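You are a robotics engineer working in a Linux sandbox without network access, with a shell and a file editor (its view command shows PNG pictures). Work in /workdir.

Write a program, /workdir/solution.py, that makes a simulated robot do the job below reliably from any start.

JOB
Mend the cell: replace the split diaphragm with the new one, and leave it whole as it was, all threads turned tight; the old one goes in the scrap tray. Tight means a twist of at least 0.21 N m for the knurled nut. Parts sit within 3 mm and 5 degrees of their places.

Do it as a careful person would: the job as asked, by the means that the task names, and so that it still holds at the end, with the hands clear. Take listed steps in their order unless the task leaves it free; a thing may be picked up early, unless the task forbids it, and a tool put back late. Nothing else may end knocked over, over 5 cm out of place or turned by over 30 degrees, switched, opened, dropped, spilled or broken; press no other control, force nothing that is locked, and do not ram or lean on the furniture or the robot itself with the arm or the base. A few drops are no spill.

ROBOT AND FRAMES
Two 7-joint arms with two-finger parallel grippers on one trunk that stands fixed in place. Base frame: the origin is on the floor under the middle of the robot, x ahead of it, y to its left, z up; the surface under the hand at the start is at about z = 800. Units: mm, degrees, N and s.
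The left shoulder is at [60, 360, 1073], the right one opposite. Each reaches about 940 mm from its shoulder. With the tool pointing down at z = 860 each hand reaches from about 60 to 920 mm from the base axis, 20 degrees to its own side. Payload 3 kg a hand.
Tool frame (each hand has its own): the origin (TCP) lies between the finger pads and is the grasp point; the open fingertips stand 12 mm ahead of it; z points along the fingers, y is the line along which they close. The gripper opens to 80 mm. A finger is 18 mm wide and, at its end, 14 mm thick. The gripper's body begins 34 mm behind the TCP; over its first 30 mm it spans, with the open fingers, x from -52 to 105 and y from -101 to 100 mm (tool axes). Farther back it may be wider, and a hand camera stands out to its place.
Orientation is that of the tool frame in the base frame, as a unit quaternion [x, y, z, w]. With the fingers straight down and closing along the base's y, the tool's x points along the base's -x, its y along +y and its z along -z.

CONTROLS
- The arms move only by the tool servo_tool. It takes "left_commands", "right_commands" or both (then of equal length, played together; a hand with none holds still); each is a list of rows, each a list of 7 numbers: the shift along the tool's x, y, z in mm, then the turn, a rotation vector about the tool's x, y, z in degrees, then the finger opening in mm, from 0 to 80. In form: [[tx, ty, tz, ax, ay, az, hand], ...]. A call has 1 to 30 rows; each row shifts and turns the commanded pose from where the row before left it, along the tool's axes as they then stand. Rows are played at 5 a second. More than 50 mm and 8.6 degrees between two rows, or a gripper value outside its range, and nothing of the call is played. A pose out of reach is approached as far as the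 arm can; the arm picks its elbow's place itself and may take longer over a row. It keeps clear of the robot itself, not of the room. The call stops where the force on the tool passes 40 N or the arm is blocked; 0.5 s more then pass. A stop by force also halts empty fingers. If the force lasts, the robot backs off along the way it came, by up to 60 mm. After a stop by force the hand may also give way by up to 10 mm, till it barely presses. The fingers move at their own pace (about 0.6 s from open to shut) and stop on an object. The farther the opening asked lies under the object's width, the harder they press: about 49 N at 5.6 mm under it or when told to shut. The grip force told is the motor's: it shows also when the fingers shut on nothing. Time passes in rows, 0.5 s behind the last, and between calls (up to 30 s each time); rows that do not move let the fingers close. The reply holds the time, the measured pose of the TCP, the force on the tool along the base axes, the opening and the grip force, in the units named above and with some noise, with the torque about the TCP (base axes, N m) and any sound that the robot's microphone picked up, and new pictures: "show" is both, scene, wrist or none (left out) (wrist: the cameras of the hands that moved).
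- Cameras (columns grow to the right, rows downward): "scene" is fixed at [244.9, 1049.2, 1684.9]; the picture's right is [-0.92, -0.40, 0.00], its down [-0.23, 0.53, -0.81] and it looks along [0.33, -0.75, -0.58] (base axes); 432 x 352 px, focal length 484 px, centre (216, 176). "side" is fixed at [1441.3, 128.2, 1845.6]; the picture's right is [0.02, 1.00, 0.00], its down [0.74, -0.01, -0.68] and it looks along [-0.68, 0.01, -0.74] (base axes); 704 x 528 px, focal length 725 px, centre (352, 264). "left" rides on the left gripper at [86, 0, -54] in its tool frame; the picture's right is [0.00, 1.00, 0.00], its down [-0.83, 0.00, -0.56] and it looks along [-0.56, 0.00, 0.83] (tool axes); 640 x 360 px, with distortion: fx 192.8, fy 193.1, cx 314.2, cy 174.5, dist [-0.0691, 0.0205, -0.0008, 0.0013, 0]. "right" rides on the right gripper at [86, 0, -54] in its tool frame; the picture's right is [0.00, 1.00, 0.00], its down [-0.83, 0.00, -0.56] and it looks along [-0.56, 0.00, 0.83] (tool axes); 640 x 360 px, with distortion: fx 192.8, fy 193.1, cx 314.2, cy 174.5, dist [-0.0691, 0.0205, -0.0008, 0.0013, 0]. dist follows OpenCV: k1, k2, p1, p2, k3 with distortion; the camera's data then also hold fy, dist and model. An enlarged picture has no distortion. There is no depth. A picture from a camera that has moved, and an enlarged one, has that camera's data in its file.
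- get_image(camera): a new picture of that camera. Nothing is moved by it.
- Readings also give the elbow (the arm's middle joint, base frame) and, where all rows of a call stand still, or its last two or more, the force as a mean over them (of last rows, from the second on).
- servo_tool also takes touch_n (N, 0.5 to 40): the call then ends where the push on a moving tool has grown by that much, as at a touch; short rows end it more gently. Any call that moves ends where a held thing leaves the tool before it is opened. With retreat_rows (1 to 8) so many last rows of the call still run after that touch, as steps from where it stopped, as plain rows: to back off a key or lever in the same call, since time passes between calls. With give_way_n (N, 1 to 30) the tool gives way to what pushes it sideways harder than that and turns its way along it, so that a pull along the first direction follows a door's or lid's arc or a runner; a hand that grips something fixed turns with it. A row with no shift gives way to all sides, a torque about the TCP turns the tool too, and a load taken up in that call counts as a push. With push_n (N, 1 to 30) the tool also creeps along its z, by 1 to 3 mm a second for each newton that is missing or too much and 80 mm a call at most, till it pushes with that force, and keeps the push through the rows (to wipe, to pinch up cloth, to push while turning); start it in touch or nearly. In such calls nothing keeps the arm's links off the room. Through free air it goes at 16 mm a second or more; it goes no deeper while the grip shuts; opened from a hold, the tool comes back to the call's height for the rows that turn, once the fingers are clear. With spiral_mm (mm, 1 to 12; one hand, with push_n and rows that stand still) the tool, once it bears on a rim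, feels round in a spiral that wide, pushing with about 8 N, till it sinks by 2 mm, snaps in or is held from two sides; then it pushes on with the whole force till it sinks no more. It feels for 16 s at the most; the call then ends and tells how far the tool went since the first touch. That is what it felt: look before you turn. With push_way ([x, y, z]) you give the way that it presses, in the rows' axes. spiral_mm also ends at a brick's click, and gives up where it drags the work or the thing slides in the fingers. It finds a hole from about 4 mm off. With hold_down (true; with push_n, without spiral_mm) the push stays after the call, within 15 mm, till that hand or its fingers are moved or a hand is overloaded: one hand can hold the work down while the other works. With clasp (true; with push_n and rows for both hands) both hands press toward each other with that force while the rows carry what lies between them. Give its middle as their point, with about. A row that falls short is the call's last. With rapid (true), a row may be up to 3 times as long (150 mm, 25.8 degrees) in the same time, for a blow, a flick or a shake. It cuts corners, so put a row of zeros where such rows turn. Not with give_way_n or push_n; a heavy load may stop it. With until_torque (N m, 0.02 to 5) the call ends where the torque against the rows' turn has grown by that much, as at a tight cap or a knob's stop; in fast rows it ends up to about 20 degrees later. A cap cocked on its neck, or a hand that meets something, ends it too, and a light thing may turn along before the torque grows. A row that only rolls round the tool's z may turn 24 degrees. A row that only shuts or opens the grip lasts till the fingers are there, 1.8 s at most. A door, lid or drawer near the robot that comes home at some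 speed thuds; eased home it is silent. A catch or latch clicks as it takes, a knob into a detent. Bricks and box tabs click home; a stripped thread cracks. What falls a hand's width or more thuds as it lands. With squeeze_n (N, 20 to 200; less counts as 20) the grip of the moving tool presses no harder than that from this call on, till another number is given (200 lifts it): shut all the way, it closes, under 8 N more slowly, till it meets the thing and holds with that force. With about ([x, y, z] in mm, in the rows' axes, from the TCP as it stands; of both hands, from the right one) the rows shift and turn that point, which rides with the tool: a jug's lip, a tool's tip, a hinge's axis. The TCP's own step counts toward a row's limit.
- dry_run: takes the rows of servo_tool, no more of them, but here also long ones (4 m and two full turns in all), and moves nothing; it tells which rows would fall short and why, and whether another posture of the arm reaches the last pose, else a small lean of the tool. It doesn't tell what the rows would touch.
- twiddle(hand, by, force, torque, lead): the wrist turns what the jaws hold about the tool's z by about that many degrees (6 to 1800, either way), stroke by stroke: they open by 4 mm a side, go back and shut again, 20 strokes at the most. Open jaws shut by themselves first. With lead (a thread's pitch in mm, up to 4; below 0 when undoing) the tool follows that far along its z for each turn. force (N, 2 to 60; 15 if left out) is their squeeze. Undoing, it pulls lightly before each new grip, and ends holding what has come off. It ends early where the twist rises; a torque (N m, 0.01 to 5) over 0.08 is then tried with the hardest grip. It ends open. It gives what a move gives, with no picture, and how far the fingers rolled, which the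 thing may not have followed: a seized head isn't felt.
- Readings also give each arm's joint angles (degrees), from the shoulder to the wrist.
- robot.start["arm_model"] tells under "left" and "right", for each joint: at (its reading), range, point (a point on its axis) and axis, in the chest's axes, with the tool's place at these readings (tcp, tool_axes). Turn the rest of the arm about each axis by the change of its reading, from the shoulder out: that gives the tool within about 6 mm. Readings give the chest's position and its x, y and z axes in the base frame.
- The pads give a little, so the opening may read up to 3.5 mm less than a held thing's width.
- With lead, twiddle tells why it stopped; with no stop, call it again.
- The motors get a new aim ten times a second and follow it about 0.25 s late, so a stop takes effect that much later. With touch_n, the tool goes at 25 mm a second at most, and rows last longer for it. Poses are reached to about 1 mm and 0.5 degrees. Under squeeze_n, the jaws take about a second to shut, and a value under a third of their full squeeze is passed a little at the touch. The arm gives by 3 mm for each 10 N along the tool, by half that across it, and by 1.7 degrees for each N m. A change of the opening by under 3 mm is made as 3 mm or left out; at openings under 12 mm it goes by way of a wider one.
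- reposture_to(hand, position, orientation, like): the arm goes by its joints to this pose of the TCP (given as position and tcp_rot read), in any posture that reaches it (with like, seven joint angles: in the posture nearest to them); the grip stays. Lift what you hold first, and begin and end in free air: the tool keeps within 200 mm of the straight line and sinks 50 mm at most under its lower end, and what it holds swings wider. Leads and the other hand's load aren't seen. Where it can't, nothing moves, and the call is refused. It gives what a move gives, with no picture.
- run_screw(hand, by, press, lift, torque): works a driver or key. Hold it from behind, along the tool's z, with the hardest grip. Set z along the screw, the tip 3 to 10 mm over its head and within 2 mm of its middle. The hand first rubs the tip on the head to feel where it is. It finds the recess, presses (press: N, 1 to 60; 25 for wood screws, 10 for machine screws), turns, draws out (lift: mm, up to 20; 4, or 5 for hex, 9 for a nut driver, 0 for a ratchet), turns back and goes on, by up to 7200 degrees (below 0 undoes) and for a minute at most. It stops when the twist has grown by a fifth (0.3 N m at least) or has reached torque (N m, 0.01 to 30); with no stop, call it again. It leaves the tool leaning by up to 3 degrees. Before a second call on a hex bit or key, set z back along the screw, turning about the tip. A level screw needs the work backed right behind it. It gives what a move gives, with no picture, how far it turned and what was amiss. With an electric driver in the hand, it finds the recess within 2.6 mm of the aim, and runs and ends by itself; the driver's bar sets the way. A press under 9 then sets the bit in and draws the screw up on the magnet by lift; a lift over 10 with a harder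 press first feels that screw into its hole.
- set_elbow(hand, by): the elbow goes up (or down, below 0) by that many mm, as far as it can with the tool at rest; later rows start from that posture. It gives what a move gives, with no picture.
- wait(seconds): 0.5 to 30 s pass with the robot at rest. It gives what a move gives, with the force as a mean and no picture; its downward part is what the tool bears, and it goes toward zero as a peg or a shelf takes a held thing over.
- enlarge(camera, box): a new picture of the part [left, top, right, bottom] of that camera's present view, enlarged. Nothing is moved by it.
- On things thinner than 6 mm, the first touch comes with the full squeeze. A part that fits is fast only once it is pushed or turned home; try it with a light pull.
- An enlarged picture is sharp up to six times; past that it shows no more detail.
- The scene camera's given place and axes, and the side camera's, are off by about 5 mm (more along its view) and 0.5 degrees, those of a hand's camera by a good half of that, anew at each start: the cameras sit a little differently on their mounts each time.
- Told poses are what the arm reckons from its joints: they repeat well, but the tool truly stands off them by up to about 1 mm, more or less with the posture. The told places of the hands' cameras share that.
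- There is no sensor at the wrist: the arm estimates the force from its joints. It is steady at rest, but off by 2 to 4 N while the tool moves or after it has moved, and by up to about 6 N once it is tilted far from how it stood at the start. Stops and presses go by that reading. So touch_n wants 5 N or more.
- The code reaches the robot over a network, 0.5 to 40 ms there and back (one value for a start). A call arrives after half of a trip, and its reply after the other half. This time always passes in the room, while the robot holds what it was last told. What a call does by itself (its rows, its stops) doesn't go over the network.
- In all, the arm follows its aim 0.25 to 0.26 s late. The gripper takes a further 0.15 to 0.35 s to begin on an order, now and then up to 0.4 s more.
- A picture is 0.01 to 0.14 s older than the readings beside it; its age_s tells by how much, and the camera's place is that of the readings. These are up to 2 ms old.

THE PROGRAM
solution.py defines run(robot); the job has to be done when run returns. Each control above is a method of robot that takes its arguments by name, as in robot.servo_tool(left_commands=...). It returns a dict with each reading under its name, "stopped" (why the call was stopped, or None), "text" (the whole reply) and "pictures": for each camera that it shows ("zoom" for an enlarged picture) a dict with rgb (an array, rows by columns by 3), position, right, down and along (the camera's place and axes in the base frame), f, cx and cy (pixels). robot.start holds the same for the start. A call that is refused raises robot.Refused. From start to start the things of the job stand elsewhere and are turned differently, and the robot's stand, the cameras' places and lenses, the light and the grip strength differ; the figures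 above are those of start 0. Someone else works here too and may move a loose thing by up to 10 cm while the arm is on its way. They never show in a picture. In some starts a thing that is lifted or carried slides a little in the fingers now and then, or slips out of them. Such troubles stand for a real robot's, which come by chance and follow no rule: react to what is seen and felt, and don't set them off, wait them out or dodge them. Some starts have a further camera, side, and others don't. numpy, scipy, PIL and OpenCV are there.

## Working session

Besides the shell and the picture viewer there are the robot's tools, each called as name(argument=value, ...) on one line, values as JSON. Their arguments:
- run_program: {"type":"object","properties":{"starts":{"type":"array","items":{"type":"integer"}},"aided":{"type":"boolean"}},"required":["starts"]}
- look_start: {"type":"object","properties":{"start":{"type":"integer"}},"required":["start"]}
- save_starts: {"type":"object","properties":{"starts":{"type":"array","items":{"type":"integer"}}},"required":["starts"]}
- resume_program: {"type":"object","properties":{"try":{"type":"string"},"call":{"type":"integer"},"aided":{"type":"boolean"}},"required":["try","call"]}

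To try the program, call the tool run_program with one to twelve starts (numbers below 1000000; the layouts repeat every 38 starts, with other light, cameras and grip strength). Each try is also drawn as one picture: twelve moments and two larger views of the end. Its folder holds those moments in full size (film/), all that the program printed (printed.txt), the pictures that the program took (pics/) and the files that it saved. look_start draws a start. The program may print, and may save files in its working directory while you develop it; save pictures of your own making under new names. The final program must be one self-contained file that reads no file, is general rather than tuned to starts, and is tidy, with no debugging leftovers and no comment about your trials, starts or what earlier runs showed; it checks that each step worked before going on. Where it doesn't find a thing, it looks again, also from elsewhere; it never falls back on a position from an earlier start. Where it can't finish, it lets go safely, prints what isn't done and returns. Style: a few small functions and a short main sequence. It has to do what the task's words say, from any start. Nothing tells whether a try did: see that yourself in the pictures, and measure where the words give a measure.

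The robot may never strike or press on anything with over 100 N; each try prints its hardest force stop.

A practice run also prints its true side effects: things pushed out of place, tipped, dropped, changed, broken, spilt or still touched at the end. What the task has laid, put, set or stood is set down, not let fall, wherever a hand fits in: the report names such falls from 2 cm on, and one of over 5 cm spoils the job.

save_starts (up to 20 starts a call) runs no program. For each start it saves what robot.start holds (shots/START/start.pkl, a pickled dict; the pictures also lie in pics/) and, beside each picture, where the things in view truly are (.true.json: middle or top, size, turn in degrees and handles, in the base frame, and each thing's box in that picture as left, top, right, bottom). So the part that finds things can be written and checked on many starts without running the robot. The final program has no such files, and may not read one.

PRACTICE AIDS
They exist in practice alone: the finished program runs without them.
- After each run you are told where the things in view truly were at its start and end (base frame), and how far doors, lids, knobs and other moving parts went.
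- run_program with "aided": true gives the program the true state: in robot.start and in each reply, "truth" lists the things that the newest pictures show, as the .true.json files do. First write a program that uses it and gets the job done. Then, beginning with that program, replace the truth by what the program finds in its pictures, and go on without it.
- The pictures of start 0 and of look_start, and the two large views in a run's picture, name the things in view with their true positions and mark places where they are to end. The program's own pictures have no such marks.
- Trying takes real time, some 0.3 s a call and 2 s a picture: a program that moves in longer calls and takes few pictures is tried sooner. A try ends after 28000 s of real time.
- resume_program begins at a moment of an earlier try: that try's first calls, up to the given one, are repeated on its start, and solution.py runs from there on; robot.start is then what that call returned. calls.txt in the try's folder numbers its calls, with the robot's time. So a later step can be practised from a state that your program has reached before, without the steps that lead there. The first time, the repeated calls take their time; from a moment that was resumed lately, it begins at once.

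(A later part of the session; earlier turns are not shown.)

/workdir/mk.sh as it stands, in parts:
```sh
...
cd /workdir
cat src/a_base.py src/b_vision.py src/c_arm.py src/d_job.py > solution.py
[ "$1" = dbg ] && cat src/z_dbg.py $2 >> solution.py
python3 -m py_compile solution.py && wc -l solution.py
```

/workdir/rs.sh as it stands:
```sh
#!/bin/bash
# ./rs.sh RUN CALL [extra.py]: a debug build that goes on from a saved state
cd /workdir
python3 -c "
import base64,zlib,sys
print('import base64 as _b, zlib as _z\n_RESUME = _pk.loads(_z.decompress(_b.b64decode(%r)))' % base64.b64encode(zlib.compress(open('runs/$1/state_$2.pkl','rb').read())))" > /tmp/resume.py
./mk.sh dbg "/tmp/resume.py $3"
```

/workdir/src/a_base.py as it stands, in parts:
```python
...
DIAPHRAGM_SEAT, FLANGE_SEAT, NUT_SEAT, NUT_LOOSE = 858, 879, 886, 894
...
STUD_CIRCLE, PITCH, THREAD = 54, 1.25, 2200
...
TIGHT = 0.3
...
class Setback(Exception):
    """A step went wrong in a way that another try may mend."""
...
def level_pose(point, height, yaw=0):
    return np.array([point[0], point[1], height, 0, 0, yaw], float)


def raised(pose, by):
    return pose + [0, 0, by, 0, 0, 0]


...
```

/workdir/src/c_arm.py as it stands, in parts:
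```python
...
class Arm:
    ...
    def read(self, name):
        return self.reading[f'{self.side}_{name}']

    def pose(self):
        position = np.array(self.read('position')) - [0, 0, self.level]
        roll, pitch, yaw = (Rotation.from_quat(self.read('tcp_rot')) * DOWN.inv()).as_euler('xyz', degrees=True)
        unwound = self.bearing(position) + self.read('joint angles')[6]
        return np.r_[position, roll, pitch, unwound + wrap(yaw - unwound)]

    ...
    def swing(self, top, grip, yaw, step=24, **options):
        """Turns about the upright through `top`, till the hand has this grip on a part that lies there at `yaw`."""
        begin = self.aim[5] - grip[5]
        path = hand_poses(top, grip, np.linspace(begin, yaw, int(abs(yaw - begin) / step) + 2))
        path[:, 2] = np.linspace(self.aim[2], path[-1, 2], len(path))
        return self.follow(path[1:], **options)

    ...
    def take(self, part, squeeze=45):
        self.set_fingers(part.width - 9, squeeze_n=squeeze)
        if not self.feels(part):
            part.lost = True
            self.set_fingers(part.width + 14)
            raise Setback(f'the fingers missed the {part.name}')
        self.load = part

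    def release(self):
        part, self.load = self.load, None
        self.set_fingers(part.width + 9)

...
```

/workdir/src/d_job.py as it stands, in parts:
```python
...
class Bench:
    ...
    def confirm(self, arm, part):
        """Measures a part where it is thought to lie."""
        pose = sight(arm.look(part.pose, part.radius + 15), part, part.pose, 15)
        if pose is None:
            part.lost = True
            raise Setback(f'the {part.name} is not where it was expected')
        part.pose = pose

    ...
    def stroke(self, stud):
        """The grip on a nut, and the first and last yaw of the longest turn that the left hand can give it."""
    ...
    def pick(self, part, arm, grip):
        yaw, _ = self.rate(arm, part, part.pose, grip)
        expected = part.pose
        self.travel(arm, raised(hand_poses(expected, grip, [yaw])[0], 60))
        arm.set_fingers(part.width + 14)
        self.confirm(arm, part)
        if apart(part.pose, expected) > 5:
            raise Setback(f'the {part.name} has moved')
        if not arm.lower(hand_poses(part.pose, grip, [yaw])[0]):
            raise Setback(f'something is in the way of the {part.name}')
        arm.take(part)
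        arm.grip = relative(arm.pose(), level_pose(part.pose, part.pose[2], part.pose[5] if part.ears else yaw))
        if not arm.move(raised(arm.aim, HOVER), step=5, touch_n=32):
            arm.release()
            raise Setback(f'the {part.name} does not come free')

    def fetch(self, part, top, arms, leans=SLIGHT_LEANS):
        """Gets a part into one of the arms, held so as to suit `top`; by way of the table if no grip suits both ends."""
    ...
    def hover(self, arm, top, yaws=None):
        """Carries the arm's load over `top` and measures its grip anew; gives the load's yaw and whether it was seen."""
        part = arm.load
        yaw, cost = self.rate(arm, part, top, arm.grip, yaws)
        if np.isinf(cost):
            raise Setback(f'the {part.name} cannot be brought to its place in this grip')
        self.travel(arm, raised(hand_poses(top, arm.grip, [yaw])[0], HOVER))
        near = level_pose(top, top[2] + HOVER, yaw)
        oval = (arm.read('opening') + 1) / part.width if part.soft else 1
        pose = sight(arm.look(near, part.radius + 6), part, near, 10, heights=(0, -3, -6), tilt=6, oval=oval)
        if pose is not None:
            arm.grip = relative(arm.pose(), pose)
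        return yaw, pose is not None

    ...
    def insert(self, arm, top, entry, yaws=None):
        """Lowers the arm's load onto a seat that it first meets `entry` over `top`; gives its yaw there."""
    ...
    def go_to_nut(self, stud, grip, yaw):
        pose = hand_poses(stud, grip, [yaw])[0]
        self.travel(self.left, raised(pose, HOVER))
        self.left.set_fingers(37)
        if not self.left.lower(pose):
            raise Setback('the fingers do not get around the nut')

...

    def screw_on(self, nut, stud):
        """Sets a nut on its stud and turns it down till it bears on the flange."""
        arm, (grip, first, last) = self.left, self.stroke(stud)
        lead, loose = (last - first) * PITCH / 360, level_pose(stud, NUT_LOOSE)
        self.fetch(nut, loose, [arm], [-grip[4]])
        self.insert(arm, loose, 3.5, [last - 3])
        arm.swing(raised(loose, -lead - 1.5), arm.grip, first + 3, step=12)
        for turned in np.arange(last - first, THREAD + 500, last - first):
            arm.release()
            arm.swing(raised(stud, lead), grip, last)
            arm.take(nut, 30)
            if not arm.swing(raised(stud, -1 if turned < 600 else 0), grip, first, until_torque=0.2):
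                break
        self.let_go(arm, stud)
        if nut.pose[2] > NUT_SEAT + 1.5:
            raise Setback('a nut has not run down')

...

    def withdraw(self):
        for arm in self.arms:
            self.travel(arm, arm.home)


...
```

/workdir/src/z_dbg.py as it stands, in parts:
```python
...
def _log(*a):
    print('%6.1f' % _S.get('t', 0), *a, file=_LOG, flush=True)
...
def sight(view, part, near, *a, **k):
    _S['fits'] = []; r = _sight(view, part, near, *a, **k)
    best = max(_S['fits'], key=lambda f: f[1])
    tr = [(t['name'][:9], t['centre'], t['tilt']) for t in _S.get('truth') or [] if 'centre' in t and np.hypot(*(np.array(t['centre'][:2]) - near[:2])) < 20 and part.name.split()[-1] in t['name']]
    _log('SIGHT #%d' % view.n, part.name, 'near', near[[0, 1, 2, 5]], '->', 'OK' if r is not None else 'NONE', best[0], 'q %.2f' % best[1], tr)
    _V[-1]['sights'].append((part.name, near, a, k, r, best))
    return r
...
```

run_program(starts=[0,12,23], aided=true)

```text
start 0: the program ran to its end; ended at 515 s after 342 calls; force stops 0; side effects: none; picture: runs/013_start0/film.png
truly, at the start (base frame, mm): new diaphragm middle [762.0, 31.0, 805.0], turned 168.0 degrees; clamp flange middle [742.0, 154.0, 869.0], turned -93.0 degrees; knurled nut middle [783.0, 152.0, 876.0], turned -93.0 degrees; knurled nut middle [700.0, 109.0, 876.0], turned -93.0 degrees; knurled nut middle [705.0, 203.0, 876.0], turned -93.0 degrees; split diaphragm middle [729.0, 155.0, 852.0], turned -93.0 degrees; scrap tray top [590.0, -39.0, 803.0], turned 157.0 degrees; scrap tray middle [590.0, -39.0, 815.0], turned 157.0 degrees
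truly, at the end (base frame, mm): new diaphragm middle [729.0, 155.0, 852.0], turned -108.0 degrees; clamp flange middle [743.0, 154.0, 869.0], turned -93.0 degrees; knurled nut middle [783.0, 152.0, 883.0], turned 20.0 degrees; knurled nut middle [709.0, 305.0, 810.0], turned -163.0 degrees; knurled nut middle [587.0, 255.0, 810.0], turned -129.0 degrees; split diaphragm middle [592.0, -39.0, 809.0], turned -148.0 degrees; scrap tray top [591.0, -39.0, 803.0], turned 157.0 degrees; retest tray middle [624.0, -486.0, 817.0], turned -95.0 degrees
Trying again: a nut has not run down.
Trying again: the nut slipped out of the fingers.
Trying again: no hand gets at the nut.
Trying again: the nut is nowhere to be seen.
Not done: screw a nut on, and all steps after it (the nut is nowhere to be seen).

start 12: the program ran to its end; ended at 515 s after 349 calls; force stops 0; side effects: none; picture: runs/013_start12/film.png
truly, at the start (base frame, mm): new diaphragm middle [667.0, -98.0, 805.0], turned 60.0 degrees; clamp flange middle [645.0, 67.0, 869.0], turned -87.0 degrees; knurled nut middle [686.0, 69.0, 876.0], turned -87.0 degrees; knurled nut middle [607.0, 18.0, 876.0], turned -87.0 degrees; knurled nut middle [603.0, 112.0, 876.0], turned -87.0 degrees; split diaphragm middle [632.0, 66.0, 852.0], turned -87.0 degrees; scrap tray top [506.0, -115.0, 803.0], turned 64.0 degrees; scrap tray middle [506.0, -115.0, 815.0], turned 64.0 degrees; leaflet middle [832.0, 136.0, 933.0], turned -87.0 degrees
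truly, at the end (base frame, mm): new diaphragm middle [632.0, 66.0, 852.0], turned 92.0 degrees; clamp flange middle [617.0, 397.0, 810.0], turned -28.0 degrees; knurled nut middle [573.0, 217.0, 810.0], turned -148.0 degrees; knurled nut middle [641.0, 227.0, 810.0], turned -145.0 degrees; knurled nut middle [592.0, 286.0, 810.0], turned -114.0 degrees; split diaphragm middle [505.0, -114.0, 809.0], turned -119.0 degrees; scrap tray top [506.0, -115.0, 803.0], turned 64.0 degrees; retest tray middle [590.0, -581.0, 817.0], turned -89.0 degrees
Trying again: the new diaphragm slipped out of the fingers.
Trying again: the new diaphragm is nowhere to be seen.
Trying again: the new diaphragm is nowhere to be seen.
Trying again: no hand gets at the new diaphragm.
Not done: fit the new diaphragm, and all steps after it (the new diaphragm is nowhere to be seen).

start 23: the program ran to its end; ended at 546 s after 373 calls; force stops 0; side effects: none; picture: runs/013_start23/film.png
truly, at the start (base frame, mm): new diaphragm middle [691.0, 99.0, 805.0], turned 112.0 degrees; clamp flange middle [636.0, 226.0, 869.0], turned -85.0 degrees; knurled nut middle [677.0, 230.0, 876.0], turned -85.0 degrees; knurled nut middle [601.0, 176.0, 876.0], turned -85.0 degrees; knurled nut middle [592.0, 269.0, 876.0], turned -85.0 degrees; split diaphragm middle [623.0, 225.0, 852.0], turned -85.0 degrees; scrap tray top [529.0, -51.0, 803.0], turned 7.0 degrees; scrap tray middle [529.0, -51.0, 815.0], turned 7.0 degrees; retest tray middle [615.0, -424.0, 817.0], turned -87.0 degrees
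truly, at the end (base frame, mm): new diaphragm middle [623.0, 225.0, 852.0], turned -175.0 degrees; clamp flange middle [637.0, 226.0, 869.0], turned -84.0 degrees; knurled nut middle [677.0, 230.0, 881.0], turned 24.0 degrees; knurled nut middle [651.0, 415.0, 810.0], turned -116.0 degrees; knurled nut middle [583.0, 446.0, 810.0], turned -109.0 degrees; split diaphragm middle [529.0, -49.0, 809.0], turned -119.0 degrees; scrap tray top [529.0, -51.0, 803.0], turned 7.0 degrees; retest tray middle [615.0, -424.0, 817.0], turned -87.0 degrees
Trying again: a nut has not run down.
Trying again: the nut slipped out of the fingers.
Trying again: the nut is nowhere to be seen.
Trying again: the nut is nowhere to be seen.
Not done: screw a nut on, and all steps after it (the nut is nowhere to be seen).
```

```bash
cd /workdir && cat > lg.sh <<'E'
#!/bin/bash
# ./lg.sh RUN FROM_PATTERN N
sed -n "/$2/,\$p" /workdir/runs/$1/log.txt | head -${3:-60} | sed -e "s/stopped in row \([0-9]*\) ([a-z]* hand): /STOP r\1 /" -e "s/the force on the tool changed by as much as was asked.*/touch/" -e "s/'//g" -e "s/, /,/g" -e "s/  */ /g" | cut -c1-${4:-230}
E
chmod +x lg.sh; ./lg.sh 013_start0 "= fit the new" 75
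```

```text
 360.1 ===== fit the new diaphragm call 196
 363.4 #197 l 12 {} p [762.2,29.3,873.8] F [-0.3,-1.8,0.4] T [0.1,-0.15,-0.05] o 62.9 0.1 j [25,61,3,51,-8,72,-50] 
 364.5 #198 l 1 {} p [762.3,29.3,873.9] F [-0.3,-1.9,0.3] T [0.11,-0.19,-0.05] o 67.9 0.1 j [25,61,3,51,-8,72,-50] 
 364.5 SIGHT #199 new diaphragm near [762.66 30.46 809.89 -0. ] -> OK [762.11 30.35 811.08 0.4 0.25 -0. ] q 0.83 [(new diaph,[762.0,31.0,805.0],0)]
 367.2 #200 l 11 {touch_n: 8} p [761.3,29.2,826.6] F [-0.9,-0.7,0.9] T [-0.1,0.0,-0.08] o 67.9 0.1 j [25,65,3,52,-8,68,-50] 
 368.4 #201 l 3 {touch_n: 8} p [762.6,29.6,819.5] F [-1.3,-1.3,0.8] T [0.0,-0.09,-0.17] o 67.9 0.0 j [25,66,3,50,-8,68,-50] 
 369.3 #202 l 2 {touch_n: 8} p [762.2,28.9,815.3] F [-1.3,-1.4,0.4] T [0.03,-0.16,-0.13] o 67.9 0.0 j [25,66,3,50,-8,68,-50] 
 370.6 #203 l 1 {squeeze_n: 45} p [762.2,28.9,815.5] F [-1.2,-1.3,0.6] T [0.04,-0.17,-0.11] o 45.6 3.9 j [25,66,3,50,-8,68,-50] 
 372.9 #204 l 9 {touch_n: 32} p [762.3,28.8,850.5] F [-0.6,-1.5,-1.0] T [0.06,-0.29,-0.29] o 45.6 4.3 j [25,63,3,51,-8,70,-50] 
 375.6 #205 l 11 {rapid: True} p [730.5,154.5,897.6] F [-0.7,-0.6,-2.1] T [-0.04,0.03,-0.25] o 45.6 4.1 j [23,41,-9,83,8,62,8] 
 375.6 SIGHT #206 new diaphragm near [729.02 154.55 893. -5.04] -> OK [730.18 154.45 891.61 0.1 -1.27 -5.04] q 0.97 [(new diaph,[729.0,155.0,888.0],0)]
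 377.1 #207 l 4 {touch_n: 8} p [729.7,154.5,885.8] F [-0.3,-1.0,-0.6] T [0.12,0.0,-0.22] o 45.6 4.2 j [23,43,-8,82,8,63,7] 
 378.2 #208 l 3 {touch_n: 8} p [729.6,154.9,878.0] F [-0.8,-0.8,0.3] T [0.27,0.0,-0.11] o 45.6 3.5 j [23,43,-8,82,8,62,7] 
 379.1 #209 l 2 {touch_n: 8} p [728.7,154.6,873.7] F [-0.2,-0.5,-0.4] T [0.07,0.05,-0.16] o 45.6 3.9 j [23,44,-8,82,8,62,7] 
 381.7 #210 l 10 {touch_n: 8} p [729.6,154.4,860.8] F [-0.1,-0.9,-0.3] T [0.16,-0.07,-0.1] o 45.9 8.5 j [23,45,-8,82,8,60,7] STOP r10 touch
 382.8 #211 l 1 {} p [729.6,154.5,860.7] F [-0.9,-0.8,0.0] T [0.13,-0.07,-0.11] o 62.9 0.0 j [23,45,-8,82,8,60,7] 
 384.3 #212 l 5 {} p [729.5,154.4,921.4] F [-1.1,-1.4,0.5] T [0.22,-0.2,-0.13] o 62.9 0.1 j [23,40,-8,81,7,66,8] 
 384.3 SIGHT #213 new diaphragm near [729.02 154.55 858. -5.04] -> OK [728.82 154.38 857.49 0.04 0.39 -5.04] q 0.80 [(new diaph,[729.0,155.0,852.0],0)]
 384.3 ===== fit the flange call 213
 387.5 #214 l 12 {} p [588.5,393.7,883.4] F [-1.7,-1.4,0.9] T [0.25,0.01,-0.24] o 62.9 0.0 j [12,14,-16,131,7,35,-5] 
 388.2 #215 l 1 {} p [588.6,393.5,883.4] F [-1.5,-1.2,1.0] T [0.23,0.02,-0.24] o 62.9 0.0 j [12,14,-16,131,7,35,-5] 
 388.2 SIGHT #216 flange near [588.96 393.79 820.69 5.79] -> OK [588.97 393.98 820.93 0.14 -0.01 5.77] q 0.92 [(clamp fla,[603.0,395.0,810.0],0)]
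 391.0 #217 l 11 {touch_n: 8} p [588.8,393.4,835.8] F [-1.1,-1.4,-0.1] T [0.26,-0.25,-0.1] o 62.9 0.1 j [11,21,-14,131,10,29,-7] 
 392.1 #218 l 3 {touch_n: 8} p [589.2,394.6,828.6] F [-0.8,-1.0,0.1] T [0.23,-0.19,-0.08] o 62.9 0.2 j [11,22,-13,131,10,28,-7] 
 393.0 #219 l 2 {touch_n: 8} p [588.7,393.2,824.2] F [-0.6,-0.9,0.3] T [0.26,-0.03,-0.04] o 62.9 0.1 j [11,22,-13,131,11,28,-7] 
 394.3 #220 l 1 {squeeze_n: 45} p [588.7,393.3,824.2] F [-0.3,-0.8,0.0] T [0.22,-0.02,-0.05] o 47.5 42.2 j [11,22,-13,131,11,28,-7] 
 396.6 #221 l 9 {touch_n: 32} p [588.8,393.1,859.0] F [-1.3,-1.4,-2.2] T [0.09,-0.05,-0.15] o 47.5 41.0 j [12,18,-15,131,8,32,-6] 
 399.8 #222 l 13 {} p [728.5,155.0,918.6] F [-0.8,-0.9,-2.1] T [0.13,-0.19,-0.21] o 47.5 42.1 j [24,36,-8,90,6,54,8] 
 399.8 SIGHT #223 flange near [729.02 154.55 914. -3.2 ] -> OK [728.85 155.19 915.01 -0.24 -0.35 -3.17] q 0.91 [(clamp fla,[743.0,154.0,905.0],0)]
 401.0 #224 l 2 {touch_n: 8} p [728.5,155.4,917.0] F [-0.3,-1.0,-1.8] T [0.08,-0.14,-0.16] o 47.5 42.3 j [24,36,-8,90,6,54,8] 
 402.1 #225 l 3 {touch_n: 8} p [729.1,154.5,908.1] F [0.1,-0.7,-1.6] T [0.2,-0.09,-0.11] o 47.5 42.1 j [24,37,-8,90,6,54,8] 
 403.1 #226 l 2 {touch_n: 8} p [729.2,154.4,904.3] F [-0.3,-1.0,-1.3] T [0.2,-0.15,-0.02] o 47.5 41.4 j [24,37,-8,90,6,53,8] 
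 406.4 #227 l 15 {touch_n: 8} p [729.1,154.1,882.2] F [-0.6,-1.1,0.5] T [0.28,-0.01,-0.22] o 47.5 41.9 j [24,39,-8,90,6,51,8] STOP r14 touch
 407.4 #228 l 1 {} p [729.1,154.1,882.2] F [-0.8,-1.1,0.7] T [0.26,-0.06,-0.21] o 57.5 0.0 j [24,39,-8,90,6,51,8] 
 408.9 #229 l 5 {} p [728.3,154.5,942.2] F [-0.6,-1.1,-0.8] T [0.17,-0.22,-0.26] o 57.5 0.2 j [24,34,-8,89,6,57,9] 
 408.9 SIGHT #230 flange near [729.02 154.55 879. -3.2 ] -> OK [729.78 154.35 879.11 0.01 -0.01 -3.29] q 0.80 [(clamp fla,[743.0,154.0,869.0],0)]
 408.9 ===== screw a nut on call 230
 411.8 #231 l 11 {} p [638.2,304.7,884.0] F [-0.6,-1.1,-1.0] T [0.1,-0.21,-0.21] o 57.5 0.0 j [15,21,-10,121,6,39,-10] 
 412.9 #232 l 1 {} p [638.1,304.7,884.1] F [-0.7,-1.2,-1.0] T [0.09,-0.2,-0.2] o 41.5 0.1 j [15,21,-10,121,6,39,-10] 
 412.9 SIGHT #233 nut near [638.86 304.68 819.95 -11.45] -> OK [638.81 304.39 819.97 0.09 0.02 -11.45] q 0.88 [(knurled n,[639.0,305.0,810.0],0)]
 415.6 #234 l 11 {touch_n: 8} p [638.3,304.1,835.7] F [-0.9,0.1,0.0] T [-0.06,-0.06,-0.22] o 41.5 0.0 j [14,27,-9,120,7,33,-10] 
 416.7 #235 l 3 {touch_n: 8} p [639.0,304.7,827.5] F [-0.4,0.0,0.7] T [-0.14,-0.1,-0.15] o 41.5 0.1 j [14,28,-8,120,7,32,-11] 
 417.6 #236 l 2 {touch_n: 8} p [639.1,304.8,823.6] F [-0.8,0.2,0.7] T [-0.14,-0.14,-0.23] o 41.5 0.0 j [14,28,-8,120,7,32,-11] 
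 418.8 #237 l 1 {squeeze_n: 45} p [638.1,304.3,823.4] F [-1.0,0.1,0.5] T [-0.14,-0.12,-0.24] o 26.9 41.9 j [14,28,-8,120,7,32,-11] 
 421.1 #238 l 9 {touch_n: 32} p [638.6,304.0,858.1] F [0.0,-0.5,-1.2] T [0.16,0.01,-0.16] o 26.9 41.2 j [15,24,-9,121,6,36,-10] 
 424.0 #239 l 12 {rapid: True} p [783.2,150.3,931.9] F [-1.0,-0.5,-0.2] T [0.05,-0.05,-0.13] o 26.9 41.1 j [29,47,-19,70,15,65,80] 
 424.0 SIGHT #240 nut near [782.94 151.53 929. 70.93] -> OK [783.31 151.74 928.54 -0.16 -0.2 70.93] q 0.96 [(knurled n,[784.0,152.0,919.0],0)]
 425.6 #241 l 5 {touch_n: 8} p [782.7,150.1,915.0] F [-0.9,-0.9,0.3] T [-0.03,-0.17,-0.1] o 26.9 41.0 j [29,48,-19,71,15,63,80] 
 426.7 #242 l 3 {touch_n: 8} p [782.9,150.1,906.6] F [-0.8,-1.1,0.1] T [0.0,-0.16,0.03] o 26.9 41.2 j [29,49,-18,71,16,62,80] 
 427.6 #243 l 2 {touch_n: 8} p [783.0,149.9,902.6] F [-0.6,-1.0,-0.1] T [0.02,-0.19,-0.09] o 26.9 40.9 j [29,49,-18,71,16,62,80] 
 429.5 #244 l 7 {touch_n: 8} p [782.6,150.1,897.3] F [-1.0,-0.8,0.4] T [0.06,-0.12,-0.16] o 26.3 49.1 j [28,50,-18,71,16,62,79] STOP r7 touch
 434.6 #245 l 23 {rapid: True} p [784.7,150.8,896.3] F [-0.4,0.1,2.4] T [-0.05,-0.2,-0.2] o 26.1 47.5 j [-3,52,28,70,-25,63,-172] 
 435.5 #246 l 1 {} p [784.7,150.9,894.0] F [-0.2,-0.8,-0.7] T [-0.07,-0.16,-0.16] o 36.1 0.1 j [-3,52,28,70,-25,63,-172] 
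 438.4 #247 l 12 {rapid: True} p [783.5,151.1,892.9] F [-1.5,-0.9,-0.5] T [0.08,-0.28,-0.43] o 36.1 0.1 j [28,50,-18,72,16,61,83] 
 440.1 #248 l 1 {squeeze_n: 30} p [782.9,151.2,893.8] F [-1.9,-1.3,-0.6] T [0.13,-0.26,-0.35] o 27.3 28.3 j [28,50,-18,72,16,61,82] 
 441.1 #249 l 12 {until_torque: 0.2} p [782.9,151.3,893.7] F [0.1,-1.6,0.0] T [0.09,-0.16,-0.14] o 27.3 28.0 j [25,49,-13,72,11,60,56] STOP r3 the torque grew by the amount asked; the commanded pose is n 
 442.2 #250 l 1 {} p [782.8,151.3,893.6] F [-0.1,0.4,-0.1] T [0.06,-0.14,-0.09] o 36.3 0.0 j [25,49,-13,72,11,60,55] 
 443.7 #251 l 5 {} p [782.8,151.6,953.8] F [-1.2,-0.3,-1.5] T [-0.03,-0.13,-0.11] o 36.3 0.0 j [25,45,-13,70,10,66,56] 
 443.7 SIGHT #252 nut near [782.94 151.53 886. 0. ] -> OK [782.98 151.41 892.39 0.05 0.02 0. ] q 1.00 [(knurled n,[783.0,152.0,883.0],0)]
 443.7 SETBACK a nut has not run down
 446.2 #253 l 9 {rapid: True} p [783.1,151.2,955.4] F [-0.5,-1.1,-0.2] T [0.12,-0.03,-0.16] o 36.3 0.1 j [18,44,-3,69,2,66,-1] 
 447.1 #254 l 1 {} p [783.1,151.2,955.3] F [-0.5,-1.1,-0.1] T [0.11,-0.04,-0.17] o 41.2 0.0 j [18,44,-3,69,2,66,-1] 
 447.1 SIGHT #255 nut near [782.98 151.41 892.39 0. ] -> OK [782.67 151.39 892.46 -0.02 0.08 0. ] q 0.89 [(knurled n,[783.0,152.0,883.0],0)]
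 449.8 #256 l 11 {touch_n: 8} p [782.9,151.4,907.3] F [-0.4,-0.7,0.7] T [0.17,-0.13,-0.17] o 41.2 0.0 j [18,47,-3,72,2,61,-1] 
 450.9 #257 l 3 {touch_n: 8} p [782.9,151.4,900.0] F [-0.8,-0.2,0.9] T [0.1,-0.2,-0.3] o 41.2 0.1 j [18,48,-3,72,2,61,-1] 
 451.8 #258 l 2 {touch_n: 8} p [782.2,151.0,896.3] F [-0.8,0.0,0.8] T [0.05,-0.26,-0.29] o 41.2 0.1 j [18,48,-3,72,2,60,-1] 
 452.9 #259 l 1 {squeeze_n: 45} p [782.9,151.6,896.0] F [2.0,0.1,0.9] T [0.12,-0.23,-0.24] o 26.1 49.3 j [18,48,-3,72,2,60,-1] 
 455.0 #260 l 9 {touch_n: 32} p [782.4,151.4,927.1] F [-0.5,-1.0,0.1] T [-0.01,-0.25,-0.04] o 16.2 0.1 j [18,46,-3,71,2,63,-1] STOP r8 the held thing left the tool; the commanded pose is now the 
 455.0 SETBACK the nut slipped out of the fingers
 456.1 #261 l 1 {} p [782.5,151.4,927.0] F [-0.8,-0.7,0.2] T [-0.04,-0.28,-0.03] o 80.0 0.1 j [18,46,-3,71,2,63,-1] 
 459.1 #262 l 12 {} p [682.0,151.6,1100.6] F [-1.1,-1.1,-1.4] T [0.15,-0.36,-0.19] o 80.0 0.0 j [22,18,-4,89,1,72,18] 
 459.1 SIGHT #264 nut near [834.9 152.9 820. 0. ] -> NONE [821.69 154.35 820.11 0.09 0.06 0. ] q 0.46 []
 459.1 SIGHT #265 nut near [660.9 232.4 820. 0. ] -> NONE [660.3 232.36 820.17 -0.03 -0.05 0. ] q 0.32 []
 459.1 SIGHT #266 nut near [798.9 224.9 820. 0. ] -> NONE [797.7 224.45 820.33 -0.12 0.02 0. ] q 0.36 []
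 461.7 #267 l 9 {} p [563.0,70.9,1100.1] F [-0.6,-1.2,0.2] T [0.17,-0.17,-0.24] o 80.0 0.0 j [29,4,1,109,0,67,30] 
```

```bash
cd /workdir && ./lg.sh 013_start12 "= fit the new" 24; ./lg.sh 013_start23 "= fit the new" 75 | grep -v "{} p"
```

```text
 375.5 ===== fit the new diaphragm call 198
 379.9 #199 r 18 {} p [380.5,-504.7,1128.6] F [-0.3,-1.3,0.0] T [0.13,-0.02,0.05] o 63.3 0.0 j [-1,-40,-19,145,-13,74,-12] 
 386.2 #200 l 28 {} p [666.3,-98.9,873.7] F [-1.0,-0.3,-0.5] T [0.21,-0.32,0.1] o 57.3 0.0 j [39,52,-4,69,4,60,4] 
 387.3 #201 l 1 {} p [666.3,-98.8,873.6] F [-1.1,-0.3,-0.2] T [0.22,-0.33,0.11] o 68.1 0.1 j [39,52,-4,69,4,60,4] 
 387.3 SIGHT #202 new diaphragm near [666.62 -98.25 810.32 -0. ] -> OK [666.68 -98.11 810.8 0.25 0.46 -0. ] q 0.86 [(new diaph,[667.0,-98.0,805.0],0)]
 390.1 #203 l 11 {touch_n: 8} p [666.5,-98.3,825.7] F [-1.1,0.5,0.4] T [0.13,-0.22,0.01] o 68.1 0.1 j [39,56,-3,68,4,56,4] 
 391.3 #204 l 3 {touch_n: 8} p [666.1,-98.3,818.3] F [-0.8,-0.2,-0.6] T [0.22,-0.2,0.3] o 68.1 0.0 j [39,57,-3,68,4,55,4] 
 392.2 #205 l 2 {touch_n: 8} p [667.1,-97.6,814.3] F [-1.2,1.1,-0.3] T [0.06,-0.35,0.14] o 68.1 0.1 j [39,57,-3,68,4,55,4] 
 393.7 #206 l 1 {squeeze_n: 45} p [667.1,-97.7,814.4] F [-1.0,1.1,0.0] T [0.06,-0.37,0.11] o 43.8 5.1 j [39,57,-3,68,4,55,4] 
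 396.1 #207 l 9 {touch_n: 32} p [667.4,-98.0,849.3] F [-0.4,0.5,-1.2] T [-0.02,-0.11,-0.06] o 43.8 4.1 j [39,54,-3,68,3,58,4] 
 399.1 #208 l 12 {} p [631.9,66.9,897.2] F [-1.7,0.8,-0.4] T [0.09,-0.35,0.19] o 43.8 4.3 j [38,29,-12,106,8,46,24] 
 399.1 SIGHT #209 new diaphragm near [631.67 66.45 893. 2.7 ] -> OK [632.91 66.79 892.41 0.2 -0.65 2.7 ] q 0.97 [(new diaph,[632.0,67.0,888.0],0)]
 400.6 #210 l 4 {touch_n: 8} p [630.8,65.9,885.6] F [-0.4,0.7,0.1] T [0.16,-0.12,0.21] o 43.8 3.5 j [38,30,-12,106,9,45,24] 
 401.7 #211 l 3 {touch_n: 8} p [630.4,67.1,876.3] F [-0.6,-0.5,0.3] T [0.14,-0.23,0.06] o 43.8 4.6 j [38,31,-11,106,9,44,24] 
 402.6 #212 l 2 {touch_n: 8} p [631.1,66.4,873.1] F [-0.3,-0.5,-0.1] T [0.15,-0.04,0.01] o 43.8 4.5 j [38,31,-11,106,9,44,24] 
 404.3 #213 l 10 {touch_n: 8} p [631.3,66.3,869.1] F [-1.3,0.3,-0.4] T [0.06,-0.32,0.03] o 44.1 5.1 j [38,32,-11,106,9,44,24] STOP r6 touch
 406.8 #214 l 10 {touch_n: 25} p [631.6,66.6,864.5] F [-1.0,0.4,0.4] T [0.26,-0.28,0.21] o 54.3 0.1 j [38,32,-11,106,9,43,24] STOP r10 touch
 406.8 SETBACK the new diaphragm slipped out of the fingers
 407.7 #215 l 1 {} p [632.1,65.9,864.9] F [0.2,0.4,-0.6] T [0.14,-0.07,-0.01] o 80.1 0.1 j [38,32,-11,106,9,43,24] 
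 410.9 #216 l 13 {} p [531.5,67.4,1099.8] F [-0.5,-0.3,0.0] T [0.18,-0.18,0.03] o 80.1 0.2 j [41,0,-10,114,0,66,32] 
 410.9 SIGHT #218 new diaphragm near [ 916.6 -192.9 811. 0. ] -> NONE [ 917.65 -193.73 811.6 -0.01 -0.01 -0. ] q 0.14 []
 410.9 SIGHT #219 new diaphragm near [948.1 369.6 811. 0. ] -> NONE [936.63 363.37 810.85 -0. 0.03 -0. ] q 0.12 []
 410.9 SIGHT #220 new diaphragm near [ 882.1 -170.4 811. 0. ] -> NONE [ 881.86 -161.18 811.71 0.04 -0.01 -0. ] q 0.14 []
 413.7 #221 l 9 {} p [411.2,-13.5,1100.6] F [-0.1,0.4,-0.3] T [0.24,-0.02,0.01] o 80.1 0.0 j [47,-7,-1,122,0,65,47] 
 357.1 ===== fit the new diaphragm call 196
 361.4 SIGHT #199 new diaphragm near [692.68 99.8 810.72 -0. ] -> OK [691.61 99.38 811.09 0.42 0.13 -0. ] q 0.78 [(new diaph,[691.0,99.0,805.0],0)]
 364.1 #200 l 11 {touch_n: 8} p [691.7,97.6,826.7] F [0.5,-0.4,-0.3] T [0.17,-0.05,-0.12] o 68.0 0.0 j [25,44,-2,90,-3,51,-39] 
 365.2 #201 l 3 {touch_n: 8} p [692.2,97.5,819.2] F [1.0,-2.2,-0.7] T [0.26,-0.14,-0.06] o 68.0 0.1 j [24,44,-2,90,-3,51,-39] 
 366.1 #202 l 2 {touch_n: 8} p [692.1,98.4,815.8] F [1.0,-2.1,0.4] T [0.16,-0.15,-0.12] o 68.0 0.0 j [24,45,-2,90,-3,50,-39] 
 367.2 #203 l 1 {squeeze_n: 45} p [692.1,98.3,816.1] F [1.2,-2.2,1.1] T [0.17,-0.14,-0.12] o 42.4 5.2 j [24,45,-2,90,-3,50,-39] 
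 369.5 #204 l 9 {touch_n: 32} p [692.1,98.8,851.1] F [0.2,-0.5,-1.1] T [-0.03,-0.12,-0.16] o 45.2 3.8 j [24,41,-1,90,-3,53,-39] 
 372.1 #205 l 10 {rapid: True} p [624.7,225.9,898.3] F [0.9,-1.9,-1.0] T [0.25,-0.08,-0.15] o 45.2 3.8 j [24,22,-11,116,8,49,12] 
 372.1 SIGHT #206 new diaphragm near [623.25 225.21 893. 4.41] -> OK [625.06 226.42 889.11 0.62 -0.95 4.41] q 0.97 [(new diaph,[624.0,226.0,885.0],0)]
 373.3 #207 l 3 {touch_n: 8} p [623.2,224.8,889.1] F [1.5,-1.2,0.0] T [0.16,-0.12,-0.27] o 45.2 3.2 j [23,22,-11,116,9,48,12] 
 374.4 #208 l 3 {touch_n: 8} p [623.3,225.0,880.9] F [1.5,-1.5,-0.2] T [0.12,0.14,-0.23] o 45.2 3.7 j [23,23,-10,116,9,48,11] 
 375.3 #209 l 2 {touch_n: 8} p [623.2,225.1,877.7] F [0.5,-2.5,-0.8] T [0.21,0.03,-0.19] o 45.2 3.5 j [23,24,-10,116,9,47,11] 
 377.8 #210 l 10 {touch_n: 8} p [623.4,225.2,865.8] F [-0.1,-0.6,0.9] T [0.09,-0.12,-0.27] o 45.2 5.0 j [25,25,-12,116,10,46,10] STOP r10 touch
 380.4 SIGHT #213 new diaphragm near [623.25 225.21 858. 4.41] -> OK [623.04 225.49 858.09 0.03 0.3 4.41] q 0.81 [(new diaph,[623.0,225.0,852.0],0)]
 380.4 ===== fit the flange call 213
 384.8 SIGHT #216 flange near [554.66 556.01 821.35 22.31] -> OK [554.91 556.14 821.42 0.12 0.02 22.32] q 0.92 [(clamp fla,[567.0,561.0,810.0],0)]
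 387.6 #217 l 11 {touch_n: 8} p [554.9,556.6,837.6] F [-1.0,-2.3,0.5] T [0.03,-0.17,-0.11] o 63.2 0.1 j [4,22,-24,130,18,30,-13] 
 388.7 #218 l 3 {touch_n: 8} p [554.7,556.4,828.2] F [0.2,-2.0,-1.1] T [0.05,-0.16,-0.22] o 63.2 0.0 j [3,24,-23,130,19,30,-13] 
 389.6 #219 l 2 {touch_n: 8} p [554.9,556.3,825.3] F [0.4,-1.0,-0.9] T [0.0,-0.09,-0.24] o 63.2 0.1 j [3,24,-23,130,19,29,-14] 
 390.9 #220 l 1 {squeeze_n: 45} p [555.0,556.0,825.4] F [0.6,-1.4,-0.7] T [0.1,-0.07,-0.27] o 47.6 38.9 j [3,24,-23,130,19,29,-13] 
 393.2 #221 l 9 {touch_n: 32} p [555.1,556.3,860.0] F [0.0,-0.7,0.2] T [0.11,-0.05,-0.26] o 47.6 38.9 j [5,19,-25,131,15,33,-11] 
 396.8 SIGHT #223 flange near [623.25 225.21 914. 5.75] -> OK [623.71 224.94 913.86 0.09 -0.01 5.95] q 0.91 [(clamp fla,[637.0,226.0,903.0],0)]
 398.1 #224 l 2 {touch_n: 8} p [624.0,224.5,916.2] F [0.1,-1.5,-1.4] T [0.19,0.08,-0.23] o 47.6 39.1 j [25,18,-12,120,5,43,15] 
 399.1 #225 l 3 {touch_n: 8} p [623.9,224.7,908.5] F [0.8,-1.8,-1.3] T [0.13,0.16,-0.14] o 47.6 39.1 j [25,18,-12,120,5,42,15] 
 400.1 #226 l 2 {touch_n: 8} p [623.4,225.6,904.2] F [0.8,-1.2,-1.3] T [0.07,0.11,-0.12] o 47.6 38.4 j [25,19,-12,121,6,41,15] 
 403.3 #227 l 15 {touch_n: 8} p [624.1,225.4,882.9] F [0.9,-0.7,0.2] T [-0.06,0.0,-0.22] o 47.6 39.0 j [27,21,-13,121,8,39,13] STOP r14 touch
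 405.9 SIGHT #230 flange near [623.25 225.21 879. 5.75] -> OK [623.61 225.57 879.67 0.09 0.04 5.92] q 0.82 [(clamp fla,[637.0,226.0,869.0],0)]
 405.9 ===== screw a nut on call 230
 408.6 #231 l 10 {rapid: True} p [593.4,375.2,883.9] F [1.0,-2.0,-0.6] T [0.2,0.14,-0.11] o 57.6 0.0 j [12,15,-14,131,6,35,-46] 
 409.8 SIGHT #233 nut near [592.94 375.03 820. -40.36] -> OK [592.85 375.21 820.09 0.24 0.09 -40.36] q 0.97 [(knurled n,[593.0,375.0,810.0],0)]
 412.5 #234 l 11 {touch_n: 8} p [593.8,374.9,835.9] F [-0.1,-1.2,-1.0] T [0.1,-0.13,-0.1] o 41.6 0.1 j [11,21,-12,130,9,29,-48] 
 413.6 #235 l 3 {touch_n: 8} p [592.0,375.7,827.9] F [0.5,-0.8,-0.6] T [0.11,-0.19,-0.1] o 41.6 0.1 j [11,22,-12,130,9,28,-48] 
 414.5 #236 l 2 {touch_n: 8} p [593.7,375.2,823.1] F [-0.1,-2.4,-0.4] T [0.31,-0.11,-0.18] o 41.6 0.1 j [11,23,-11,130,9,28,-49] 
 415.8 #237 l 1 {squeeze_n: 45} p [593.8,375.2,823.1] F [0.1,-2.5,-0.5] T [0.31,-0.11,-0.18] o 26.8 38.8 j [11,23,-11,130,9,28,-49] 
 418.1 #238 l 9 {touch_n: 32} p [593.5,375.5,858.0] F [-0.6,-2.0,-2.6] T [0.08,-0.2,-0.05] o 26.8 38.6 j [11,18,-13,131,7,32,-47] 
 421.4 #239 l 13 {rapid: True} p [676.3,230.8,932.3] F [0.7,-0.9,-1.9] T [0.11,-0.08,0.07] o 26.8 38.6 j [34,25,-24,108,13,49,79] 
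 421.4 SIGHT #240 nut near [676.98 230.63 929. 75.15] -> OK [676.16 230.66 929.61 -0.8 -0.4 75.15] q 0.98 [(knurled n,[676.0,230.0,919.0],1)]
 423.0 #241 l 5 {touch_n: 8} p [676.8,230.2,914.7] F [0.7,-0.8,-0.6] T [0.1,0.0,-0.11] o 26.8 39.1 j [33,27,-23,108,14,48,78] 
 424.1 #242 l 3 {touch_n: 8} p [677.7,231.2,906.4] F [0.4,-0.8,-0.7] T [0.06,-0.11,-0.07] o 26.8 38.5 j [33,28,-22,108,14,47,78] 
 425.0 #243 l 2 {touch_n: 8} p [676.7,230.7,902.1] F [0.4,-1.0,-0.6] T [0.06,-0.09,-0.03] o 26.8 39.1 j [33,28,-22,108,14,47,78] 
 426.6 #244 l 7 {touch_n: 8} p [677.1,230.5,897.0] F [-0.6,-1.6,0.5] T [0.15,-0.3,-0.03] o 26.8 38.7 j [32,28,-22,108,15,46,77] STOP r6 touch
 431.7 #245 l 23 {rapid: True} p [676.9,230.2,895.9] F [2.8,-2.5,0.3] T [-0.04,-0.13,-0.16] o 26.0 45.9 j [-11,28,24,109,-15,45,-173] 
 436.5 #247 l 12 {rapid: True} p [677.2,230.6,894.0] F [0.8,0.2,0.0] T [-0.23,-0.07,0.02] o 36.0 0.0 j [33,28,-22,109,15,45,81] 
 437.8 #248 l 1 {squeeze_n: 30} p [677.1,230.7,894.0] F [0.8,-0.7,-0.4] T [-0.16,-0.02,0.03] o 27.4 27.6 j [32,28,-22,109,15,45,81] 
 441.2 #249 l 12 {until_torque: 0.2} p [676.4,230.2,893.2] F [-2.2,-3.1,3.6] T [0.13,-0.03,-0.12] o 27.4 27.6 j [-12,29,26,109,-17,45,-175] 
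 447.3 #252 l 1 {squeeze_n: 30} p [677.0,230.5,894.9] F [0.6,-1.9,0.5] T [0.2,0.12,-0.1] o 27.2 26.6 j [32,28,-22,109,14,45,81] 
 449.6 #253 l 12 {until_torque: 0.2} p [676.7,230.4,893.9] F [0.6,-1.4,-0.4] T [0.17,-0.12,0.07] o 26.4 27.9 j [8,27,4,109,-2,44,-48] STOP r8 the torque grew by the amount asked; the commanded pose is n 
 452.2 SIGHT #256 nut near [676.98 230.63 886. 0. ] -> OK [677.26 230.63 891.17 -0.08 0.02 0. ] q 0.98 [(knurled n,[677.0,230.0,881.0],0)]
 452.2 SETBACK a nut has not run down
 454.5 #257 l 8 {rapid: True} p [677.0,231.1,955.1] F [0.1,-1.0,0.4] T [-0.04,-0.15,-0.17] o 36.2 0.1 j [14,21,-3,108,1,51,-1] 
 455.4 SIGHT #259 nut near [677.26 230.63 891.17 0. ] -> OK [676.74 230.38 891.84 0.09 0.19 0. ] q 0.87 [(knurled n,[677.0,230.0,881.0],0)]
 458.1 #260 l 11 {touch_n: 8} p [677.5,230.9,907.8] F [2.3,-1.4,-0.4] T [-0.06,0.11,-0.04] o 41.2 0.0 j [14,25,-2,109,1,45,-1] 
 459.2 #261 l 3 {touch_n: 8} p [676.6,230.4,898.7] F [0.3,-1.4,-0.3] T [0.11,-0.14,-0.07] o 41.2 0.1 j [14,26,-2,109,1,44,-1] 
 460.1 #262 l 2 {touch_n: 8} p [676.6,230.3,895.8] F [0.5,-0.9,0.4] T [0.1,-0.07,0.0] o 41.2 0.0 j [14,26,-2,110,1,44,-1] 
 461.2 #263 l 1 {squeeze_n: 45} p [676.6,230.2,895.8] F [0.3,-1.0,0.6] T [0.1,-0.09,0.0] o 27.0 41.3 j [14,26,-2,110,1,44,-1] 
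 462.8 #264 l 9 {touch_n: 32} p [677.1,230.6,922.0] F [-0.9,-0.4,-0.2] T [0.16,-0.2,-0.23] o 18.4 0.2 j [14,24,-2,109,1,47,-1] STOP r6 the held thing left the tool; the commanded pose is now the 
 462.8 SETBACK the nut slipped out of the fingers
```

```bash
cd /workdir && python3 - <<'E'
def sub(f,a,b,n=1):
    s=open(f).read(); assert s.count(a)>=1,(f,a); open(f,'w').write(s.replace(a,b) if n==0 else s.replace(a,b,n))
A,B,C,D='src/a_base.py','src/b_vision.py','src/c_arm.py','src/d_job.py'
s=open(D).read()
i,j=s.index('    def screw_on('),s.index('    def withdraw(')
s=s[:i]+'''    def start_nut(self, nut, stud):
        """Sets a nut on its stud and gives it a first turn."""
        arm, (grip, first, last) = self.left, self.stroke(stud)
        lead, loose = (last - first) * PITCH / 360, level_pose(stud, NUT_LOOSE)
        self.fetch(nut, loose, [arm], [-grip[4]])
        self.insert(arm, loose, 3.5, [last - 3])
        arm.swing(raised(loose, -lead - 1.5), arm.grip, first + 3, step=12)
        arm.release()
        nut.pose = raised(loose, -lead)

    def run_down(self, nut, stud):
        """Turns a nut down its stud till it bears on the flange."""
        arm, (grip, first, last) = self.left, self.stroke(stud)
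        for turned in np.arange(last - first, 1.6 * THREAD, last - first):
            arm.swing(raised(stud, (last - first) * PITCH / 360), grip, last)
            arm.take(nut)
            free = arm.swing(raised(stud, -1 if turned < 600 else 0), grip, first, until_torque=TIGHT)
            arm.release()
            if not free or turned > THREAD:
                self.confirm(arm, nut)
                if nut.pose[2] < NUT_SEAT + 1.2:
                    return
        raise Setback('a nut does not run down')

    def screw_on(self, nut, stud):
        self.start_nut(nut, stud)
        self.run_down(nut, stud)

    def tighten(self, nut, stud):
        """Turns a nut slowly till it has twice withstood the twist asked for."""
        arm, (grip, first, last) = self.left, self.stroke(stud)
        begin, withstood = min(last - 6, first + 190), 0
        self.go_to_nut(stud, grip, begin + 6)
        for _ in range(4):
            arm.swing(stud, grip, begin)
            arm.take(nut, 40)
            for k in range(1, 5):
                arm.swing(stud, grip, begin - 10 * k, step=5)
            arm.reading = arm.robot.wait(seconds=0.5)
            twist = arm.read('ft_torque')[2]
            arm.release()
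            arm.reading = arm.robot.wait(seconds=0.5)
            _log('TWIST', twist - arm.read('ft_torque')[2])
            self.confirm(arm, nut)
            _log('YAW', [(t['centre'], t['yaw']) for t in _S['truth'] if 'nut' in t['name']])
            arm.swing(stud, grip, begin + 6)

'''+s[j:]
open(D,'w').write(s)
sub(D,"(arm.read('opening') + 1)","(arm.read('opening') + 0.3)")
sub(D,"step=5, touch_n=32):\n            arm.release()","step=5, touch_n=20):\n            arm.release()")
sub('src/z_dbg.py',"t['centre'], t['tilt'])","t['centre'], t['tilt'], t['yaw'])")
E
./rs.sh 013_start0 230
```

```text
1050 solution.py
```

resume_program(try="013_start0", call=230, aided=true)

```text
start 0: the program ran to its end; ended at 585 s after 110 calls; force stops 1, the hardest at 52 N; side effects: none; picture: runs/014_start0/film.png
truly, at the start (base frame, mm): new diaphragm middle [762.0, 31.0, 805.0], turned 168.0 degrees; clamp flange middle [742.0, 154.0, 869.0], turned -93.0 degrees; knurled nut middle [783.0, 152.0, 876.0], turned -93.0 degrees; knurled nut middle [700.0, 109.0, 876.0], turned -93.0 degrees; knurled nut middle [705.0, 203.0, 876.0], turned -93.0 degrees; split diaphragm middle [729.0, 155.0, 852.0], turned -93.0 degrees; scrap tray top [590.0, -39.0, 803.0], turned 157.0 degrees; scrap tray middle [590.0, -39.0, 815.0], turned 157.0 degrees
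truly, at the end (base frame, mm): new diaphragm middle [729.0, 155.0, 852.0], turned -108.0 degrees; clamp flange middle [743.0, 154.0, 869.0], turned -93.0 degrees; knurled nut middle [783.0, 152.0, 877.0], turned 178.0 degrees; knurled nut middle [709.0, 305.0, 810.0], turned -163.0 degrees; knurled nut middle [705.0, 203.0, 882.0], turned 142.0 degrees; split diaphragm middle [592.0, -39.0, 809.0], turned -148.0 degrees; scrap tray top [591.0, -39.0, 803.0], turned 157.0 degrees; retest tray middle [624.0, -486.0, 817.0], turned -95.0 degrees
Trying again: the left arm was stopped on its way.
Trying again: the nut does not come free.
Trying again: the nut does not come free.
Trying again: the nut does not come free.
Not done: screw a nut on, and all steps after it (the nut does not come free).
```

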